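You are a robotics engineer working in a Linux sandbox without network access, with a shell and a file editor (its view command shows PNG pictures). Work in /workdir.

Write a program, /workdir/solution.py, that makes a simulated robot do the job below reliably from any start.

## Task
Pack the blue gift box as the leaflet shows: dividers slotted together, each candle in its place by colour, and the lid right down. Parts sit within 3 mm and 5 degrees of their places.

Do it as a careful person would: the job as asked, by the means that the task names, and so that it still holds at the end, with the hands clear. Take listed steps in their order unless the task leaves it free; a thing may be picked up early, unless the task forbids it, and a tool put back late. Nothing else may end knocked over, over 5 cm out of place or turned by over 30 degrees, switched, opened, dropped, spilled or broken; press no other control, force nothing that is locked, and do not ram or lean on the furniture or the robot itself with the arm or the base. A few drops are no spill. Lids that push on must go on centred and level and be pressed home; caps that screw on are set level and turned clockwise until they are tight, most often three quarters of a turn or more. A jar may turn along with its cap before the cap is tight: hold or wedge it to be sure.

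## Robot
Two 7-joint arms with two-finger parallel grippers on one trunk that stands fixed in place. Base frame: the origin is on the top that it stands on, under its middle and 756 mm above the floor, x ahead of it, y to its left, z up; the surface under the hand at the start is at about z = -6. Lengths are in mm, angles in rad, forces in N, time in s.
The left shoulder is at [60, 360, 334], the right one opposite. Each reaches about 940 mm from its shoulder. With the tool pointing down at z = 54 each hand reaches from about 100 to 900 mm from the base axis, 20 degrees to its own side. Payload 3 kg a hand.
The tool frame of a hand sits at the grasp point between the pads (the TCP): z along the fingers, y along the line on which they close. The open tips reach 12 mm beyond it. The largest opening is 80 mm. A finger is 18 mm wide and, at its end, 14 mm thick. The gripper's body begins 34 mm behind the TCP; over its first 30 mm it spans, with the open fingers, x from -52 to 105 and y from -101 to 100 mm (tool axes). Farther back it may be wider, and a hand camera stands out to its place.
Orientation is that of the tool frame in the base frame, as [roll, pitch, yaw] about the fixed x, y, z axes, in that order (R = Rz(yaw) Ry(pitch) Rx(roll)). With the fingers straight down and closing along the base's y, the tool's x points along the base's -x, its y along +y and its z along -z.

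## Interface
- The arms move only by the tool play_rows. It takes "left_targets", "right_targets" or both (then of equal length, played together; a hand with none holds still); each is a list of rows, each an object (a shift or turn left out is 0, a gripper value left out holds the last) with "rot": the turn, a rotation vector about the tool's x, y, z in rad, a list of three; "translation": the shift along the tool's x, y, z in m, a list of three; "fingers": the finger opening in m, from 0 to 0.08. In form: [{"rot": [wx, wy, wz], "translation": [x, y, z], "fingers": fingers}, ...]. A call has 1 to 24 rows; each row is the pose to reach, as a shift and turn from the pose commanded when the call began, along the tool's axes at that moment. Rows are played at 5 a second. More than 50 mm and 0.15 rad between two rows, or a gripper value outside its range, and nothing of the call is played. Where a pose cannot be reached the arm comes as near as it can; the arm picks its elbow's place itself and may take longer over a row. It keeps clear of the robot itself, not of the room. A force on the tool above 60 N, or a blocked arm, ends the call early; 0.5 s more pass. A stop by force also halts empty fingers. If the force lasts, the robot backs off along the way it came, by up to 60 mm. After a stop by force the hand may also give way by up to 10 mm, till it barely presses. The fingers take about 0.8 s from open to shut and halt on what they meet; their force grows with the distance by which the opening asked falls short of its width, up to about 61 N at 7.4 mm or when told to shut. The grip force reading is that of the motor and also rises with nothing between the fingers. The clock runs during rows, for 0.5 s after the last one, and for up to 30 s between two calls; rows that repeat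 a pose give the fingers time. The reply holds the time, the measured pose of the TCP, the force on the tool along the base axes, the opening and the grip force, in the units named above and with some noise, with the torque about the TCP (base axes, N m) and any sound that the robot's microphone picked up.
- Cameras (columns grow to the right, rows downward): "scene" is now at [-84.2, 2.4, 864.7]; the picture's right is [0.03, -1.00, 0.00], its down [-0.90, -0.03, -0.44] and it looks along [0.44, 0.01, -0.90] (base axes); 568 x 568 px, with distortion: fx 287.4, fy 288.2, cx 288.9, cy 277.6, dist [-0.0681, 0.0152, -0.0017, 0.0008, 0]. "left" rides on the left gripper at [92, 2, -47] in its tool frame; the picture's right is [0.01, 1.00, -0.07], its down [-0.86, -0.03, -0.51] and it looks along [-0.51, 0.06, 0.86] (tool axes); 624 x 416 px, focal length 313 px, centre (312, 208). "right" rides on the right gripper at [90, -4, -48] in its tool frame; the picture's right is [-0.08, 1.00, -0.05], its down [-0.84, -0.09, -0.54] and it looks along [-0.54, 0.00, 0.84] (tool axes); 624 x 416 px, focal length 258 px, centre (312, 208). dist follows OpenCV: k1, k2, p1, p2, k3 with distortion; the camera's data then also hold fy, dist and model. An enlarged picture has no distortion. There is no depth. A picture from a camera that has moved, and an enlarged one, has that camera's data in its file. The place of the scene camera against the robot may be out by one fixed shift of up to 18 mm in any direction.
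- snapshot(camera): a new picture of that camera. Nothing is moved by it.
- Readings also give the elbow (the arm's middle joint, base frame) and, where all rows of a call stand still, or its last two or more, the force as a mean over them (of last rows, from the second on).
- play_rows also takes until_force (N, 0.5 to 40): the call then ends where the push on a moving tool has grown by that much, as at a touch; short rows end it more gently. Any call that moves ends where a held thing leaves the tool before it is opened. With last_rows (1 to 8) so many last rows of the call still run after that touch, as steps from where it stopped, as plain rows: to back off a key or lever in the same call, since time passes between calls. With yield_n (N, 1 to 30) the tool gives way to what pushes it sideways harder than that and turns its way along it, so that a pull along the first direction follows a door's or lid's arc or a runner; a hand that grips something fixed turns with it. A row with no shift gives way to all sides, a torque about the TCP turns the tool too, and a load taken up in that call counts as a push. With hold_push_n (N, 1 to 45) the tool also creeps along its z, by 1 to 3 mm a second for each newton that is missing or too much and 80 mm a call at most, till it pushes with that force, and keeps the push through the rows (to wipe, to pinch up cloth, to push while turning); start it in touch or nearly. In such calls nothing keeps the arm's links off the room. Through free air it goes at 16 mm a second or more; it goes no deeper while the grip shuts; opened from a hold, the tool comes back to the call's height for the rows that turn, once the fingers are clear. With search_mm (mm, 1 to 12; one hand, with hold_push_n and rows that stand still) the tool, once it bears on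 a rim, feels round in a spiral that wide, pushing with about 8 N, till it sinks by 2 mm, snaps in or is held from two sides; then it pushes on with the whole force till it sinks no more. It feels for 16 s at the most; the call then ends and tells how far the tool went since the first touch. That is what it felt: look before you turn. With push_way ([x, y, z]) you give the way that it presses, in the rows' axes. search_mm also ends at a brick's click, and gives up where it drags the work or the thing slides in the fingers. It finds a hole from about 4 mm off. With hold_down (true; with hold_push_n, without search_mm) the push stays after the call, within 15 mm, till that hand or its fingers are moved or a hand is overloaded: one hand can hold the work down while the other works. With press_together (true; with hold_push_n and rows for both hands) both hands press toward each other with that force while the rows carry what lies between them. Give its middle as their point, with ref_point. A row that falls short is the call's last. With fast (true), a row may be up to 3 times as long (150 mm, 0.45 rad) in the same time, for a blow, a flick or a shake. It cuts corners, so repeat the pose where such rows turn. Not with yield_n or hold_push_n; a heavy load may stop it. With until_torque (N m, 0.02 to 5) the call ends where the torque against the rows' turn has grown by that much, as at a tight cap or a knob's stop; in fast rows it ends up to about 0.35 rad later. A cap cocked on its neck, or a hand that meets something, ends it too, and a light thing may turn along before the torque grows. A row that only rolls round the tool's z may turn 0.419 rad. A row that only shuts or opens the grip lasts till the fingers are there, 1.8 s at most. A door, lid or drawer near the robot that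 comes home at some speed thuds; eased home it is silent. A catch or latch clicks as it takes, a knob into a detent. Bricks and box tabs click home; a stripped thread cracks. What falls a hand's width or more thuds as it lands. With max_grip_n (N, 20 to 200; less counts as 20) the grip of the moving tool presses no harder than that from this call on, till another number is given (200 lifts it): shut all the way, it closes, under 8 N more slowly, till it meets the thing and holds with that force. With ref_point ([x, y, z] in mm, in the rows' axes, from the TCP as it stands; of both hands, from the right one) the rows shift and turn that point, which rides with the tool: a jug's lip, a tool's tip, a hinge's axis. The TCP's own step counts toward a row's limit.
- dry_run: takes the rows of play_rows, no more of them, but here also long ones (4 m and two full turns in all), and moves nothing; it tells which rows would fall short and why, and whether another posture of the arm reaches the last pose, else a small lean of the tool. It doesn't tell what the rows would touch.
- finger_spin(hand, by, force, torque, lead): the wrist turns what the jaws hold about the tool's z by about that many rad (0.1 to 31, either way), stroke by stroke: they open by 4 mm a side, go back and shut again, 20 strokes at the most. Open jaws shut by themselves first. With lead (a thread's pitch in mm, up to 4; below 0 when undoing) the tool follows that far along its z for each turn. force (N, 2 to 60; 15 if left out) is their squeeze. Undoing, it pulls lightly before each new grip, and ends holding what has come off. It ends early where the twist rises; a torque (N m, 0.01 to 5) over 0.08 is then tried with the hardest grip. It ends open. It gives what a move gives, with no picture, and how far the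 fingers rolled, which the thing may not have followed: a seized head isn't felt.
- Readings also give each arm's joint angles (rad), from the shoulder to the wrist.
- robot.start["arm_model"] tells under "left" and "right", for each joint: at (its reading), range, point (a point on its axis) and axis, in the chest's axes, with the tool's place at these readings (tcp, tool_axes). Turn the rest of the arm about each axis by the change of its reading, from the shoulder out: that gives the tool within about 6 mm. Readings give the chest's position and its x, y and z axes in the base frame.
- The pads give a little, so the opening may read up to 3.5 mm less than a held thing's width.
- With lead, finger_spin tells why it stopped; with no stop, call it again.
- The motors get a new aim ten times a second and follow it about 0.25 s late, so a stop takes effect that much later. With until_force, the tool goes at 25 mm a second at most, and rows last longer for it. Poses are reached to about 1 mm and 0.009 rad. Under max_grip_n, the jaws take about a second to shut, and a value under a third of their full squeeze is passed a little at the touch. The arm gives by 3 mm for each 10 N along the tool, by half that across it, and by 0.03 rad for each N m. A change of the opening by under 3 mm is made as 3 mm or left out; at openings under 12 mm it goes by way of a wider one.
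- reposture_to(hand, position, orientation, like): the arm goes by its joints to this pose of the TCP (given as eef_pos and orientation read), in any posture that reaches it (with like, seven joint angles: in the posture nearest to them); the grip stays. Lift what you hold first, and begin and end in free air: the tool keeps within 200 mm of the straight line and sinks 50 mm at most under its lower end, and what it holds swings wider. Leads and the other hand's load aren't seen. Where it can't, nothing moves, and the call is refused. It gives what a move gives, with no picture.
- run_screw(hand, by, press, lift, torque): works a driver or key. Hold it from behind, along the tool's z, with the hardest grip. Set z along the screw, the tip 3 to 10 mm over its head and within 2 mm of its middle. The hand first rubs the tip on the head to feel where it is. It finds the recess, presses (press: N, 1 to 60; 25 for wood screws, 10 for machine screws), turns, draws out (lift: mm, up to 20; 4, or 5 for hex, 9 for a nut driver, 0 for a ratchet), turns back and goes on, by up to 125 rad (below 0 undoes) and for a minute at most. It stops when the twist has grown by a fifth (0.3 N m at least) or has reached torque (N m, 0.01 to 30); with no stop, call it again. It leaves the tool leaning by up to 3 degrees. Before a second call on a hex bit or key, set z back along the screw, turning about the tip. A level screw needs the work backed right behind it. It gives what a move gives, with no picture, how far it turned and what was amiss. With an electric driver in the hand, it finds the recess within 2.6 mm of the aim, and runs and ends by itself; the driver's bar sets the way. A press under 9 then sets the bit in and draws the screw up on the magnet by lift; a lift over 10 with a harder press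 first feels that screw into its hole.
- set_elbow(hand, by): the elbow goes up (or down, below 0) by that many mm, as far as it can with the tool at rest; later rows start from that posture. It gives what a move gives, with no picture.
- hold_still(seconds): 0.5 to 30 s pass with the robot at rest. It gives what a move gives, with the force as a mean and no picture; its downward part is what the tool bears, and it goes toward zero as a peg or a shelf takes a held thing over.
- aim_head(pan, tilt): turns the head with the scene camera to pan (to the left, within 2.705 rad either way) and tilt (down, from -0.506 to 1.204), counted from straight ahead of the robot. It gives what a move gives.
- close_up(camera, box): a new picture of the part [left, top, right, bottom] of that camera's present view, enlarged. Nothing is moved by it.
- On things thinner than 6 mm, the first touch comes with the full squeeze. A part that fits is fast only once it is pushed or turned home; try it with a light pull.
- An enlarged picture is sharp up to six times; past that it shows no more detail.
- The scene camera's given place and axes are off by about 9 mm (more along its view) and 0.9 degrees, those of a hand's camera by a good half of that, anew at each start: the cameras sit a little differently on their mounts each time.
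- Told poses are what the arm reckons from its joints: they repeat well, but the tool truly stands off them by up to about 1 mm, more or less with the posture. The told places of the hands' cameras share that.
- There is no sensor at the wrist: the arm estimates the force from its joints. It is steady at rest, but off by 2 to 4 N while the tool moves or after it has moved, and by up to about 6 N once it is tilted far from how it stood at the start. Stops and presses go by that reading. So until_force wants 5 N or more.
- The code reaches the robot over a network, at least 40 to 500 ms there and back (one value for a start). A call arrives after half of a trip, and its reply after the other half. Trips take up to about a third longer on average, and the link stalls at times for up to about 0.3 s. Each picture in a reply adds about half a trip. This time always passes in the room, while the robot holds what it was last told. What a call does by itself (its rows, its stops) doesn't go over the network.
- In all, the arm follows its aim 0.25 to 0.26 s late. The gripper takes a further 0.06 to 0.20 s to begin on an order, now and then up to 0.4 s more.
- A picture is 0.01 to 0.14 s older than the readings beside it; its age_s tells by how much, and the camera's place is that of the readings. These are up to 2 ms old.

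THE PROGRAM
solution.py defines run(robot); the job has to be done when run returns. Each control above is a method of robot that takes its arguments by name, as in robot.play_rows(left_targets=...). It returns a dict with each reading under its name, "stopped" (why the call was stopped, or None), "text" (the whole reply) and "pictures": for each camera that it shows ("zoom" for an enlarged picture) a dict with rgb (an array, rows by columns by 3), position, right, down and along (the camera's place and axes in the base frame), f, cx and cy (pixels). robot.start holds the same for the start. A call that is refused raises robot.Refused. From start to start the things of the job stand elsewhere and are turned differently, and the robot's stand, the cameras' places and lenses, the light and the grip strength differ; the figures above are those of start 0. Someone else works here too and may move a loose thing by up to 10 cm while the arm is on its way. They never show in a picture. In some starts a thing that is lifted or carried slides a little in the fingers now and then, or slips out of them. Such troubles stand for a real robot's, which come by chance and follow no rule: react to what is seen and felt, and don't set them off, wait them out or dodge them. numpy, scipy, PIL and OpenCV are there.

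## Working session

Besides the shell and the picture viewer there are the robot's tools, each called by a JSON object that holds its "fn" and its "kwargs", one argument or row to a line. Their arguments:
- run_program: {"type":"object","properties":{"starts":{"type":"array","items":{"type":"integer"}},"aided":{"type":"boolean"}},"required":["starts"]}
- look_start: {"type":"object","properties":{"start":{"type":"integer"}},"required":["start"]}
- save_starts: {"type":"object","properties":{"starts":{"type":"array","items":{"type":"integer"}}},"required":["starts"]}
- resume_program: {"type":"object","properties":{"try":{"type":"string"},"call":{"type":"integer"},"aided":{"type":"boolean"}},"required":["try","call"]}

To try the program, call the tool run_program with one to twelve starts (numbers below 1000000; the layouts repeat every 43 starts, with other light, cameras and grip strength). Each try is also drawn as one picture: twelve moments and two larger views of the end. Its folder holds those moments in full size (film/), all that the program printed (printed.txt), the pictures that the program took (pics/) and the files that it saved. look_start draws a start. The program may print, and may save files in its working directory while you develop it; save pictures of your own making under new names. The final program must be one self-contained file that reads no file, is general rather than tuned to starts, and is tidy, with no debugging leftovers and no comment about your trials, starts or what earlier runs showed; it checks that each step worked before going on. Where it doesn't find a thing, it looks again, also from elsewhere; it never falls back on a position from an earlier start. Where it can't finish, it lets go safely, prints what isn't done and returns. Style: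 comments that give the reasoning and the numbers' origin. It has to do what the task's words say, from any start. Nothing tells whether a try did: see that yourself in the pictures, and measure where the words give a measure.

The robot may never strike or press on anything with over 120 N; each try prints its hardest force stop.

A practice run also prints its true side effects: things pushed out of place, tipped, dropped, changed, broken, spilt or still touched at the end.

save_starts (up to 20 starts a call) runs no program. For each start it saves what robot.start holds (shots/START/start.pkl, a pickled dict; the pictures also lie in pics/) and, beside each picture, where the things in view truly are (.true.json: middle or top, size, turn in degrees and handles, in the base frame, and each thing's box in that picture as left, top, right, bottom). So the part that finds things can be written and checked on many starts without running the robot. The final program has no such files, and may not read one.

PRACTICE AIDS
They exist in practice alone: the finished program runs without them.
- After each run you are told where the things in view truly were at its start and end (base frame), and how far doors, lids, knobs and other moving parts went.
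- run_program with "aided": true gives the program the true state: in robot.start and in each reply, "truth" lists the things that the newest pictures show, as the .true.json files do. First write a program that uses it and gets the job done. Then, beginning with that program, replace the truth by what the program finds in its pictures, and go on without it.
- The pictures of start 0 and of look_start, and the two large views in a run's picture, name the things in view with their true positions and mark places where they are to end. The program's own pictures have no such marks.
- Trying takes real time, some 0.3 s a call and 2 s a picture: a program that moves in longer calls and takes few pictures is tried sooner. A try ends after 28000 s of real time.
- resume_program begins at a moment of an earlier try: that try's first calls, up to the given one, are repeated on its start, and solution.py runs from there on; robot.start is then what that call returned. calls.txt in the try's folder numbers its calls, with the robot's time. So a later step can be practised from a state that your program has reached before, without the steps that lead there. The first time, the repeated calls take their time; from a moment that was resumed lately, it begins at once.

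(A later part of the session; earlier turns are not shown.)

```bash
cd /workdir && ls -la . dev && cat mk.sh && wc -l dev/p*.py && cat dev/p1_geom.py
```

```text
.:
total 1744
drwxr-xr-x  7 agent agent    4096 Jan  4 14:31 .
drwxr-xr-x 22 root  root     4096 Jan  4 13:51 ..
drwxr-xr-x  3 agent agent    4096 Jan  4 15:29 dev
-rw-r--r--  1 agent agent 1138134 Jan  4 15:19 m.png
-rw-r--r--  1 agent agent  473839 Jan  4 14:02 m2.png
-rwxr-xr-x  1 agent agent     217 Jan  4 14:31 mk.sh
-rw-r--r--  1 agent agent     533 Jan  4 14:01 mont.py
drwxr-xr-x  2 agent agent    4096 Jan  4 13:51 pics
drwxr-xr-x 31 agent agent    4096 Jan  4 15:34 runs
drwxr-xr-x 33 agent agent    4096 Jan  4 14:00 shots
-rw-r--r--  1 agent agent     440 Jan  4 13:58 show_truth.py
-rw-r--r--  1 agent agent   90157 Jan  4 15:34 solution.py
drwxr-xr-x  3 agent agent    4096 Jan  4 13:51 start0
-rw-r--r--  1 agent agent   34901 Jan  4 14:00 truth_all.txt

dev:
total 284
drwxr-xr-x 3 agent agent  4096 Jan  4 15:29 .
drwxr-xr-x 7 agent agent  4096 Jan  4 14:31 ..
-rw-r--r-- 1 agent agent  7135 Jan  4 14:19 cal.pkl
-rw-r--r-- 1 agent agent  3989 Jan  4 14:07 collect.py
-rw-r--r-- 1 agent agent  4509 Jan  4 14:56 dbg.py
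-rw-r--r-- 1 agent agent  2316 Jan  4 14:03 kin0.py
-rw-r--r-- 1 agent agent 83918 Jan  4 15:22 layouts.pkl
-rw-r--r-- 1 agent agent  1212 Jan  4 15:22 layouts.py
-rw-r--r-- 1 agent agent  1780 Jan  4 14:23 off.py
drwxr-xr-x 2 agent agent  4096 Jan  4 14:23 old
-rw-r--r-- 1 agent agent  8817 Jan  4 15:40 p1_geom.py
-rw-r--r-- 1 agent agent 13418 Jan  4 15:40 p2_arm.py
-rw-r--r-- 1 agent agent 14799 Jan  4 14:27 p3_sight.py
-rw-r--r-- 1 agent agent  9787 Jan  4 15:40 p4_parts.py
-rw-r--r-- 1 agent agent 18272 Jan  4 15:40 p5_bench.py
-rw-r--r-- 1 agent agent 25409 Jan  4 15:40 p6_job.py
-rw-r--r-- 1 agent agent  1426 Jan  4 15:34 probe1.py
-rw-r--r-- 1 agent agent  1124 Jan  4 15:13 rec.py
-rw-r--r-- 1 agent agent  1110 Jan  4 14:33 replay.py
-rw-r--r-- 1 agent agent  1451 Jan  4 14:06 t1.py
-rw-r--r-- 1 agent agent   891 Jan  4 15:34 t10.py
-rw-r--r-- 1 agent agent  1276 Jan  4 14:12 t2.py
-rw-r--r-- 1 agent agent  1759 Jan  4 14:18 t3.py
-rw-r--r-- 1 agent agent  2825 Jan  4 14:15 t4.py
-rw-r--r-- 1 agent agent  1412 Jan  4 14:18 t5.py
-rw-r--r-- 1 agent agent  1277 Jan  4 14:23 t6.py
-rw-r--r-- 1 agent agent  1024 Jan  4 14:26 t7.py
-rw-r--r-- 1 agent agent   871 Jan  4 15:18 t8.py
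-rw-r--r-- 1 agent agent  4076 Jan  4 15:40 t9.py
#!/bin/sh
cd /workdir; cat dev/p1_geom.py dev/p2_arm.py dev/p3_sight.py dev/p4_parts.py dev/p5_bench.py dev/p6_job.py $1 > solution.py; python3 -c "import ast;ast.parse(open('solution.py').read())"; wc -l solution.py
  222 dev/p1_geom.py
  272 dev/p2_arm.py
  285 dev/p3_sight.py
  185 dev/p4_parts.py
  324 dev/p5_bench.py
  496 dev/p6_job.py
   23 dev/probe1.py
 1807 total
import collections
import contextlib
import functools
import itertools

import cv2
import numpy as np
from scipy import ndimage
from scipy.spatial.distance import cdist
from scipy.spatial.transform import Rotation

HANDS = ("left", "right")
X, Y, Z = np.eye(3)


class Trouble(Exception):
    """A step did not work; its caller may look again and try anew."""


class Blocked(Trouble):
    """An arm has no free way to where it should go."""


# ---------------------------------------------------------------- geometry
# Poses are 4 x 4 matrices, lengths are in mm. A solid is convex and is kept as its planes
# (rows n, d with n.p + d > 0 outside), which serves both for clearance and for sight lines.

def unit(v):
    v = np.asarray(v, float)
    return v / (np.linalg.norm(v, axis=-1, keepdims=True) + 1e-12)


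def pose(turn_matrix=np.eye(3), place=(0, 0, 0)):
    out = np.eye(4)
    out[:3, :3], out[:3, 3] = turn_matrix, place
    return out


def shift(*place):
    return pose(place=place)


def turn(vector):
    return pose(cv2.Rodrigues(np.array(vector, float))[0])


def twist(six):
    """The pose made of a shift (first three) and a rotation vector (last three)."""
    return shift(*six[:3]) @ turn(six[3:])


def untwist(frame):
    return np.r_[frame[:3, 3], Rotation.from_matrix(frame[:3, :3]).as_rotvec()]


def inv(frame):
    return pose(frame[:3, :3].T, -frame[:3, :3].T @ frame[:3, 3])


def carry(frame, points):
    return np.asarray(points, float) @ frame[:3, :3].T + frame[:3, 3]


def about(point, move):
    """A move whose turn goes about a point instead of the origin."""
    return shift(*point) @ move @ shift(*-point)


def flat(x, y, z, yaw=0.0):
    return shift(x, y, z) @ turn(Z * yaw)


def yaw_of(frame):
    return np.arctan2(frame[1, 0], frame[0, 0])


DOWN = pose(np.diag([-1.0, 1.0, -1.0]))  # the tool with its fingers straight down


def block(low, high):
    return np.r_[np.c_[np.eye(3), -np.array(high, float)], np.c_[-np.eye(3), low]]


def drum(radius, bottom, top):
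    a = np.arange(16) * np.pi / 8
    return np.r_[np.c_[np.cos(a), np.sin(a), 0 * a, 0 * a - radius],
                 [[0, 0, 1, -top], [0, 0, -1, bottom]]]


def moved(frame, solids):
    back = inv(frame)
    return [planes @ back for planes in solids]


def clearance(centres, radii, solids):
    """The least gap between spheres (..., n, 3) and solids; it errs low beside an edge."""
    points = centres.reshape(-1, 3).T
    gap = np.full(points.shape[1], 1e3)
    for planes in solids:
        gap = np.minimum(gap, (planes[:, :3] @ points + planes[:, 3:]).max(0))
    return (gap.reshape(centres.shape[:-1]) - radii).min(-1)


def sphere_gap(centres, radii, others):
    """The least gap between spheres (..., n, 3) and other spheres (rows x, y, z, r)."""
    spans = cdist(centres.reshape(-1, 3), others[:, :3]) - others[:, 3]
    return (spans.min(1).reshape(centres.shape[:-1]) - radii).min(-1)


def apart(balls, others):
    return sphere_gap(balls[:, :3], balls[:, 3], others)


def spheres(xs, ys, zs, radius):
    return np.array([(*p, radius) for p in itertools.product(xs, ys, zs)], float)


def swept(frames, balls):
    """The centres of spheres at each of several frames, and their radii."""
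    frames = np.asarray(frames)
    return balls[:, :3] @ np.swapaxes(frames[..., :3, :3], -1, -2) + frames[..., None, :3, 3], balls[:, 3]


def carry_spheres(frame, balls):
    return np.c_[carry(frame, balls[:, :3]), balls[:, 3]]


# -------------------------------------------------------------- kinematics

def spin(axis, angles):
    return Rotation.from_rotvec(np.outer(angles, axis)).as_matrix()


def apply(turns, vectors):
    return (turns @ vectors[..., None])[..., 0]


def angle_about(axis, u, v):
    """The turn about the axis that brings u nearest to v."""
    return np.arctan2(np.cross(u, v) @ axis, (u * v).sum(-1) - (u @ axis) * (v @ axis))


def two_angles(first, second, u, v, branch):
    """Turns about two crossing axes that take u to v (Paden and Kahan's second problem)."""
    c, normal = first @ second, np.cross(first, second)
    a = (v @ first - c * (u @ second)) / (1 - c * c)
    b = (u @ second - c * (v @ first)) / (1 - c * c)
    rest = ((v * v).sum(-1) - a * a - b * b - 2 * a * b * c) / (1 - c * c)
    via = np.outer(a, first) + np.outer(b, second) + np.outer(branch * np.sqrt(abs(rest)), normal)
    return angle_about(first, via, v), angle_about(second, u, via), rest > 0


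class Chain:
    """One arm's joints, from the arm model that the robot gives at the start."""

    def __init__(self, model, chest):
        self.at = np.array(model["at"])
        self.low, self.high = np.array(model["range"]).T
        self.point = carry(chest, model["point"])
        self.axis = unit(np.array(model["axis"]) @ chest[:3, :3].T)
        axes = Rotation.from_matrix(np.array(model["tool_axes"]).T).as_matrix()
        self.tool = chest @ pose(axes, model["tcp"])

    def forward(self, postures):
        """Tool poses, joint points and joint axes for rows of joint angles."""
        change = np.atleast_2d(postures) - self.at
        link = np.tile(np.eye(4), (len(change), 1, 1))
        points, axes = [], []
        for point, axis, angles in zip(self.point, self.axis, change.T):
            points.append(link[:, :3, :3] @ point + link[:, :3, 3])
            axes.append(link[:, :3, :3] @ axis)
            link[:, :3, :3] = link[:, :3, :3] @ spin(axis, angles)
            link[:, :3, 3] = points[-1] - link[:, :3, :3] @ point
        return link @ self.tool, points, axes

    def postures(self, tool, margin=0.05):
        """All postures for a tool pose. The last joint is swept; the rest then follows in
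        closed form, as three axes meet in the shoulder and two in the wrist."""
        a, (shoulder, elbow, wrist, flange) = self.axis, self.point[[0, 3, 4, 6]]
        sweep = np.arange(self.low[6] + margin, self.high[6] - margin, 0.03) - self.at[6]
        q7, wrist_branch, shoulder_branch = (g.ravel() for g in np.meshgrid(sweep, [-1, 1], [-1, 1]))
        whole = tool @ inv(self.tool)
        link6 = whole[:3, :3] @ spin(a[6], -q7)
        reach = carry(whole, flange) + link6 @ (wrist - flange) - shoulder
        upper, fore = np.linalg.norm(shoulder - elbow), np.linalg.norm(wrist - elbow)
        bend = (upper ** 2 + fore ** 2 - (reach ** 2).sum(1)) / (2 * upper * fore)
        folded = angle_about(a[3], wrist - elbow, shoulder - elbow)
        q4 = folded - np.sign(folded) * np.arccos(np.clip(bend, -1, 1))
        q5, q6, wrist_ok = two_angles(a[4], a[5], apply(link6.transpose(0, 2, 1), -reach),
                                      spin(a[3], -q4) @ (shoulder - elbow) + elbow - wrist, wrist_branch)
        link3 = link6 @ spin(a[5], -q6) @ spin(a[4], -q5) @ spin(a[3], -q4)
        q1, q2, shoulder_ok = two_angles(a[0], a[1], a[2], link3 @ a[2], shoulder_branch)
        q3 = angle_about(a[2], a[1], spin(a[1], -q2) @ spin(a[0], -q1) @ link3 @ a[1])
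        q = (np.c_[q1, q2, q3, q4, q5, q6, q7] + self.at - self.low) % (2 * np.pi) + self.low
        inside = ((q > self.low + margin - 1e-6) & (q < self.high - margin)).all(1)
        return q[inside & wrist_ok & shoulder_ok & (abs(bend) < 0.99)]

    def strain(self, postures):
        """How awkward postures are: joints near their ends, a low elbow, a stretched arm, a
        forearm rolled onto its back."""
        room = np.minimum(postures - self.low, self.high - postures)
        _, points, axes = self.forward(postures)
        stretch = np.linalg.norm(points[4] - points[0], axis=1) / self.length()
        return (3 * np.exp(-room / 0.15).sum(1) + 4 * axes[3][:, 2] ** 2
                + 0.3 * postures[:, 2] ** 2 + 3 * np.exp((stretch - 1) / 0.02)
                + 5 * (points[3][:, 2] < points[0][:, 2]) + 3 * np.maximum(0, abs(postures[:, 4]) - 1.5))

    def length(self):
        shoulder, elbow, wrist = self.point[[0, 3, 4]]
        return np.linalg.norm(shoulder - elbow) + np.linalg.norm(wrist - elbow)

    def links(self, postures):
        """Tool poses, and spheres (centres, radii) that cover the arm from shoulder to wrist.
        The links are about 120 mm thick in the pictures, and twice that across the joints."""
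        tools, p, a = self.forward(postures)
        along = a[4] * ((p[3] - p[4]) * a[4]).sum(1, keepdims=True)
        balls = [(p[0] + side * 65 * a[1], 62) for side in (-1, 0, 1)]
        balls += [(p[0] + t * (p[2] - p[0]), 62) for t in (0.25, 0.5, 0.75)]
        balls += [(p[3] + side * 50 * a[3], 62) for side in (-1, 1)]
        balls += [(p[4] + t * along, 58) for t in (1, 0.8, 0.6, 0.4, 0.2, 0)]
        balls += [(p[4] + t * along + side * 75 * a[5], 50) for side in (-1, 1) for t in (0, 0.25)]
        return tools, np.stack([b[0] for b in balls], 1), np.array([b[1] for b in balls], float)
```

```bash
cd /workdir && cat dev/p2_arm.py
```

```text
# ------------------------------------------------------------------ motion

NO_SPHERES = np.zeros((0, 4))
ELBOW_ROOM = 45  # between the two arms: the robot stops an arm some 30 mm short of the other
POLE = np.r_[spheres([-20], [0], range(0, 900, 60), 50), spheres([40], [0], [0], 40)]  # carries the head


def hand_spheres(gap, mount, camera_radius=25):
    """Spheres over fingers, gripper body, camera and flange, in the tool frame. The sizes are
    those of the robot's description; the body's slim waist is measured from pictures."""
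    inner = gap / 2
    both = lambda *ys: [side * (inner + y) for side in (-1, 1) for y in ys]
    camera = mount[:3, 3] - 14 * mount[:3, 2]
    return np.r_[spheres([-6, 0, 6], both(3, 11), [-3, 9], 3.3),
                 spheres([-4, 4], both(15), [-14], 6), spheres([-4, 4], both(18), [-26], 7),
                 spheres([0], np.linspace(-82, 82, 11), [-55], 22),
                 spheres([0], np.linspace(-72, 72, 5), [-76], 32),
                 spheres([-41], [-7, 7], [-48, -64], 13),
                 [(*camera, camera_radius), (60, 0, -75, 18), (0, 0, -130, 50), (0, 0, -180, 55), (0, 0, -235, 55)],
                 spheres([0], [-55, 55], [-128], 35)]


class Arm:
    """One arm: its readings, its camera's mount, and moves that keep clear of known things."""

    def __init__(self, rig, name):
        self.rig, self.name = rig, name
        start = rig.readings
        self.side = 1 if name == "left" else -1
        self.chain = Chain(start["arm_model"][name],
                           pose(np.array(start["chest axes"]).T, start["chest position"]))
        self.aim = self.tool
        self.mount = inv(self.tool) @ told_pose(start["pictures"][name])
        self.part = self.grip = self.width = None  # what it holds, the tool's pose on that, the width there
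        self.failures = []                         # tool poses at which something went wrong
        self.bulk = np.array([ball for ball in hand_spheres(0, self.mount) if ball[3] > 24])
        x, y, _ = self.chain.point[0]
        self.column = np.r_[spheres([x], [y], range(70, 300, 35), 60), spheres([x - 20, x - 80], [y], [10], 92)]
        self.guard = drum(105, 25, 400) @ shift(-x, -y, 0)  # round the column: the robot lets no hand in

    def read(self, what):
        return np.array(self.rig.readings[f"{self.name}_{what}"])

    @property
    def tool(self):
        return pose(Rotation.from_euler("xyz", self.read("orientation")).as_matrix(), self.read("eef_pos"))

    @property
    def gap(self):
        return float(self.read("finger_gap"))

    @property
    def other(self):
        return self.rig.arms["left" if self.name == "right" else "right"]

    @property
    def load(self):
        """Spheres over what the hand carries, in the tool frame."""
        return carry_spheres(inv(self.grip), self.part.spheres) if self.part else NO_SPHERES

    def body(self, posture=None, gap=None):
        """Spheres over links and hand, as the arm stands now or in a given posture."""
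        tools, centres, radii = self.chain.links(self.read("joint angles") if posture is None else posture)
        hand = hand_spheres(self.gap if gap is None else gap, self.mount)
        return np.r_[np.c_[centres[0], radii], carry_spheres(self.tool if posture is None else tools[0], hand)]

    def looking(self, point, yaw, distance, tilt=0.0):
        """The tool pose that has a point in the middle of the hand camera's picture."""
        attitude = turn(Z * yaw) @ DOWN @ turn(Y * tilt)
        return shift(*(point - carry(attitude @ self.mount, [0, 0, distance]))) @ attitude

    def hand_room(self, tools, solids, gap):
        """The hand's clearance at tool poses, from things and from the robot's fixed parts. The
        robot's own guard takes the camera to be smaller than it is."""
        hand = swept(tools, hand_spheres(gap, self.mount))
        return np.min([clearance(*hand, solids), sphere_gap(*hand, POLE),
                       clearance(*swept(tools, hand_spheres(gap, self.mount, 9)), [self.guard, self.other.guard])], axis=0)

    def link_room(self, postures, solids, beside):
        """The links' clearance from things, from the robot itself and from `beside` (spheres)."""
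        tools, centres, radii = self.chain.links(postures)
        room = np.minimum(clearance(centres, radii, solids + [self.other.guard]), sphere_gap(centres, radii, np.r_[POLE, beside]) - 10)
        hand, sizes = swept(tools, self.bulk)
        spans = np.linalg.norm(hand[:, :, None] - centres[:, None, :6], axis=-1)  # shoulder and upper arm
        return np.minimum(room, (spans - sizes[:, None] - radii[:6]).min((1, 2)))

    def plan(self, tools, solids, beside=NO_SPHERES):
        """(cost, posture) for the first tool pose, such that the others follow without a change
        of posture; the cost is infinite where there is none."""
        postures = costs = None
        for tool in tools[::-1]:
            options = self.chain.postures(tool)
            if len(options):
                options = options[self.link_room(options, solids, beside) > 12]
            if not len(options):
                return np.inf, None
            strain = self.chain.strain(options)
            if postures is not None:
                jump = np.linalg.norm(options[:, None] - postures, axis=-1)
                strain = np.maximum(strain, (costs + np.where(jump < 1.2, 2 * jump ** 2, np.inf)).min(1))
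            postures, costs = options, strain
        costs = costs + 0.25 * np.linalg.norm(postures - self.read("joint angles"), axis=1)
        return costs.min(), postures[costs.argmin()]

    def route(self, goal, solids):
        """Closely spaced postures from here to the goal: straight through joint space where
        that is free, else by the shortest of many random detours."""
        start, hand = self.read("joint angles"), np.r_[hand_spheres(self.gap, self.mount), self.load]
        beside = np.r_[self.other.body(), carry_spheres(self.other.tool, self.other.load)] + [0, 0, 0, 20]
        if apart(self.body(goal), beside) + 20 < ELBOW_ROOM - 5:
            raise Blocked(f"the {self.other.name} arm is in the way")

        def room(postures):
            tools = self.chain.forward(postures)[0]
            return np.min([self.link_room(postures, solids, beside), sphere_gap(*swept(tools, hand), beside),
                           clearance(*swept(tools, hand), solids), self.hand_room(tools, [], self.gap)], axis=0)

        ends = np.minimum(room(np.array([start, goal])), 20) - 2
        random = np.random.default_rng(0)
        thirds = np.linspace(start, goal, 4)[1:3]
        bends = random.normal(size=(400, 1, 7)) + 0.5 * random.normal(size=(400, 2, 7))
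        detours = np.clip(thirds + bends * np.linspace(0, 0.7, 400)[:, None, None],
                          self.chain.low + 0.06, self.chain.high - 0.06)
        for vias in detours:
            knots = [start, *vias, goal]
            path = np.vstack([np.linspace(a, b, 2 + int(abs(b - a).max() / 0.08))
                              for a, b in zip(knots, knots[1:])])
            # 18 mm are kept, except close to an end that is itself tighter.
            near = np.linalg.norm(path[:, None] - [start, goal], axis=-1)
            needed = np.minimum(18, (ends + 15 * near).min(1))
            if (room(path[::4]) > needed[::4]).all() and (room(path) > needed).all():
                return path
        raise Blocked(f"no free way for the {self.name} arm")

    def travel(self, tool, posture, solids):
        """Goes through free air by the joints, in legs so short that the robot's own way
        between their ends is the one that was checked."""
        path = self.route(posture, solids)
        tools = self.chain.forward(path)[0]
        tools[-1] = tool
        places = tools[:, :3, 3]

        def off_chord(points):
            return np.linalg.norm(np.cross(points - points[0], unit(points[-1] - points[0])), axis=1).max()

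        def one_leg(i, j):
            steps = path[i:j + 1] - path[i]
            bent = np.linalg.norm(steps - np.outer(steps @ unit(steps[-1]), unit(steps[-1])), axis=1).max()
            sinks = min(places[i, 2], places[j, 2]) - places[i:j + 1, 2].min()
            return bent < 0.01 and sinks < 30 and off_chord(places[i:j + 1]) < 140

        i = 0
        while i < len(path) - 1:
            j = next((j for j in range(len(path) - 1, i, -1) if one_leg(i, j)), i + 1)
            while j > i and not self.hop(tools[j], path[j]):
                j = (i + j) // 2
            if j == i:
                j += 1
                self.glide(tools[j])
            i = j

    def hop(self, tool, posture):
        """One leg by the joints. Returns False where the robot finds no way for it."""
        try:
            reply = self.rig.call("reposture_to", hand=self.name, position=tool[:3, 3].tolist(), like=posture.tolist(),
                                  orientation=Rotation.from_matrix(tool[:3, :3]).as_euler("xyz").tolist())
        except Trouble:
            return False
        self.aim = self.tool if reply["stopped"] else tool
        if reply["stopped"]:
            raise Trouble(f"the {self.name} arm was stopped: {reply['stopped']}")
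        return True

    def rows(self, tool, step):
        move = untwist(inv(self.aim) @ tool)
        count = max(np.linalg.norm(move[:3]) / step, np.linalg.norm(move[3:]) / 0.1, 1)
        count = min(24, int(np.ceil(count)))
        return [{"translation": (move[:3] * k / count / 1000).tolist(), "rot": (move[3:] * k / count).tolist()}
                for k in range(1, count + 1)]

    def reaches(self, tool):
        return "fall short" not in self.rig.call("dry_run", **{f"{self.name}_targets": self.rows(tool, 20)})["text"]

    def line(self, tool, step=20, **options):
        """A straight move of `step` mm a row. Returns why it stopped early, or None."""
        reply = self.rig.call("play_rows", **{f"{self.name}_targets": self.rows(tool, step)}, **options)
        stopped = reply["stopped"] or ("out of reach" if "out of reach" in reply["text"] else None)
        self.aim = self.tool if stopped else tool
        return stopped

    def settle(self, tool, within):
        """Comes down onto a pose until the readings agree with it. The joints stick by about
        0.5 mm against the way they last went, so each try ends going down, as the next move will."""
        aim = tool
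        for _ in range(4):
            self.glide(shift(0, 0, 8) @ aim)
            self.glide(aim, 3)
            miss = untwist(inv(self.tool) @ tool)
            if max(np.linalg.norm((tool - self.tool)[:2, 3]), 60 * np.linalg.norm(miss[3:])) < within:
                break
            aim = tool @ inv(self.tool) @ aim

    def glide(self, tool, step=20):
        """A straight move through what should be free air."""
        stopped = self.line(tool, step)
        if stopped:
            raise Trouble(f"the {self.name} arm was stopped: {stopped}")

    def fingers(self, gap, **options):
        self.rig.call("play_rows", **{f"{self.name}_targets": [{"fingers": gap / 1000}] * 2}, **options)

    @contextlib.contextmanager
    def trying(self, tool):
        """Notes a tool pose at which the enclosed steps fail, so that the next plan differs."""
        try:
            yield
        except Trouble:
            self.failures.append(tool)
            raise

    def failures_near(self, tool):
        return sum(np.linalg.norm(untwist(inv(failed) @ tool) / [25, 25, 25, 0.2, 0.2, 0.2]) < 1 for failed in self.failures)

    def take_hold(self, part, width):
        self.part, self.grip, self.width, part.holder = part, inv(part.frame) @ self.tool, width, self
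        self.check_hold()

    def check_hold(self):
        """Brings the held part's pose up to date. It counts as lost unless the opening fits it;
        the pads give by up to 3.5 mm."""
        part = self.part
        part.frame = self.tool @ inv(self.grip)
        if not max(self.width / 3, self.width - 5) < self.gap < self.width + 3:
            self.part, part.holder, part.trust = None, None, 0.0
            raise Trouble(f"the {part.shape.name} isn't in the fingers")

    def lift(self, height):
        """Lifts the held part straight up till its foot is at a height, or as far as the arm can."""
        self.check_hold()
        self.line(shift(0, 0, max(0, height - self.part.corners[:, 2].min())) @ self.aim, 8)
        self.check_hold()

    def let_go(self, opening):
        self.fingers(opening)
        self.part.holder, self.part = None, None
        self.line(shift(0, 0, 75) @ self.aim, 10)
        self.fingers(80)


class Rig:
    """The robot: its latest readings, its arms and its cameras."""

    def __init__(self, robot):
        self.robot = robot
        self.readings = dict(robot.start)
        self.lenses = dict(robot.start["pictures"])
        self.arms = {name: Arm(self, name) for name in HANDS}

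    def call(self, control, **arguments):
        try:
            reply = getattr(self.robot, control)(**arguments)
        except self.robot.Refused as refusal:
            raise Trouble(f"{control} was refused: {refusal}") from refusal
        self.readings.update(reply)
        return reply


def told_pose(picture):
    axes = np.array([picture["right"], picture["down"], picture["along"]]).T
    return pose(Rotation.from_matrix(axes).as_matrix(), picture["position"])
```

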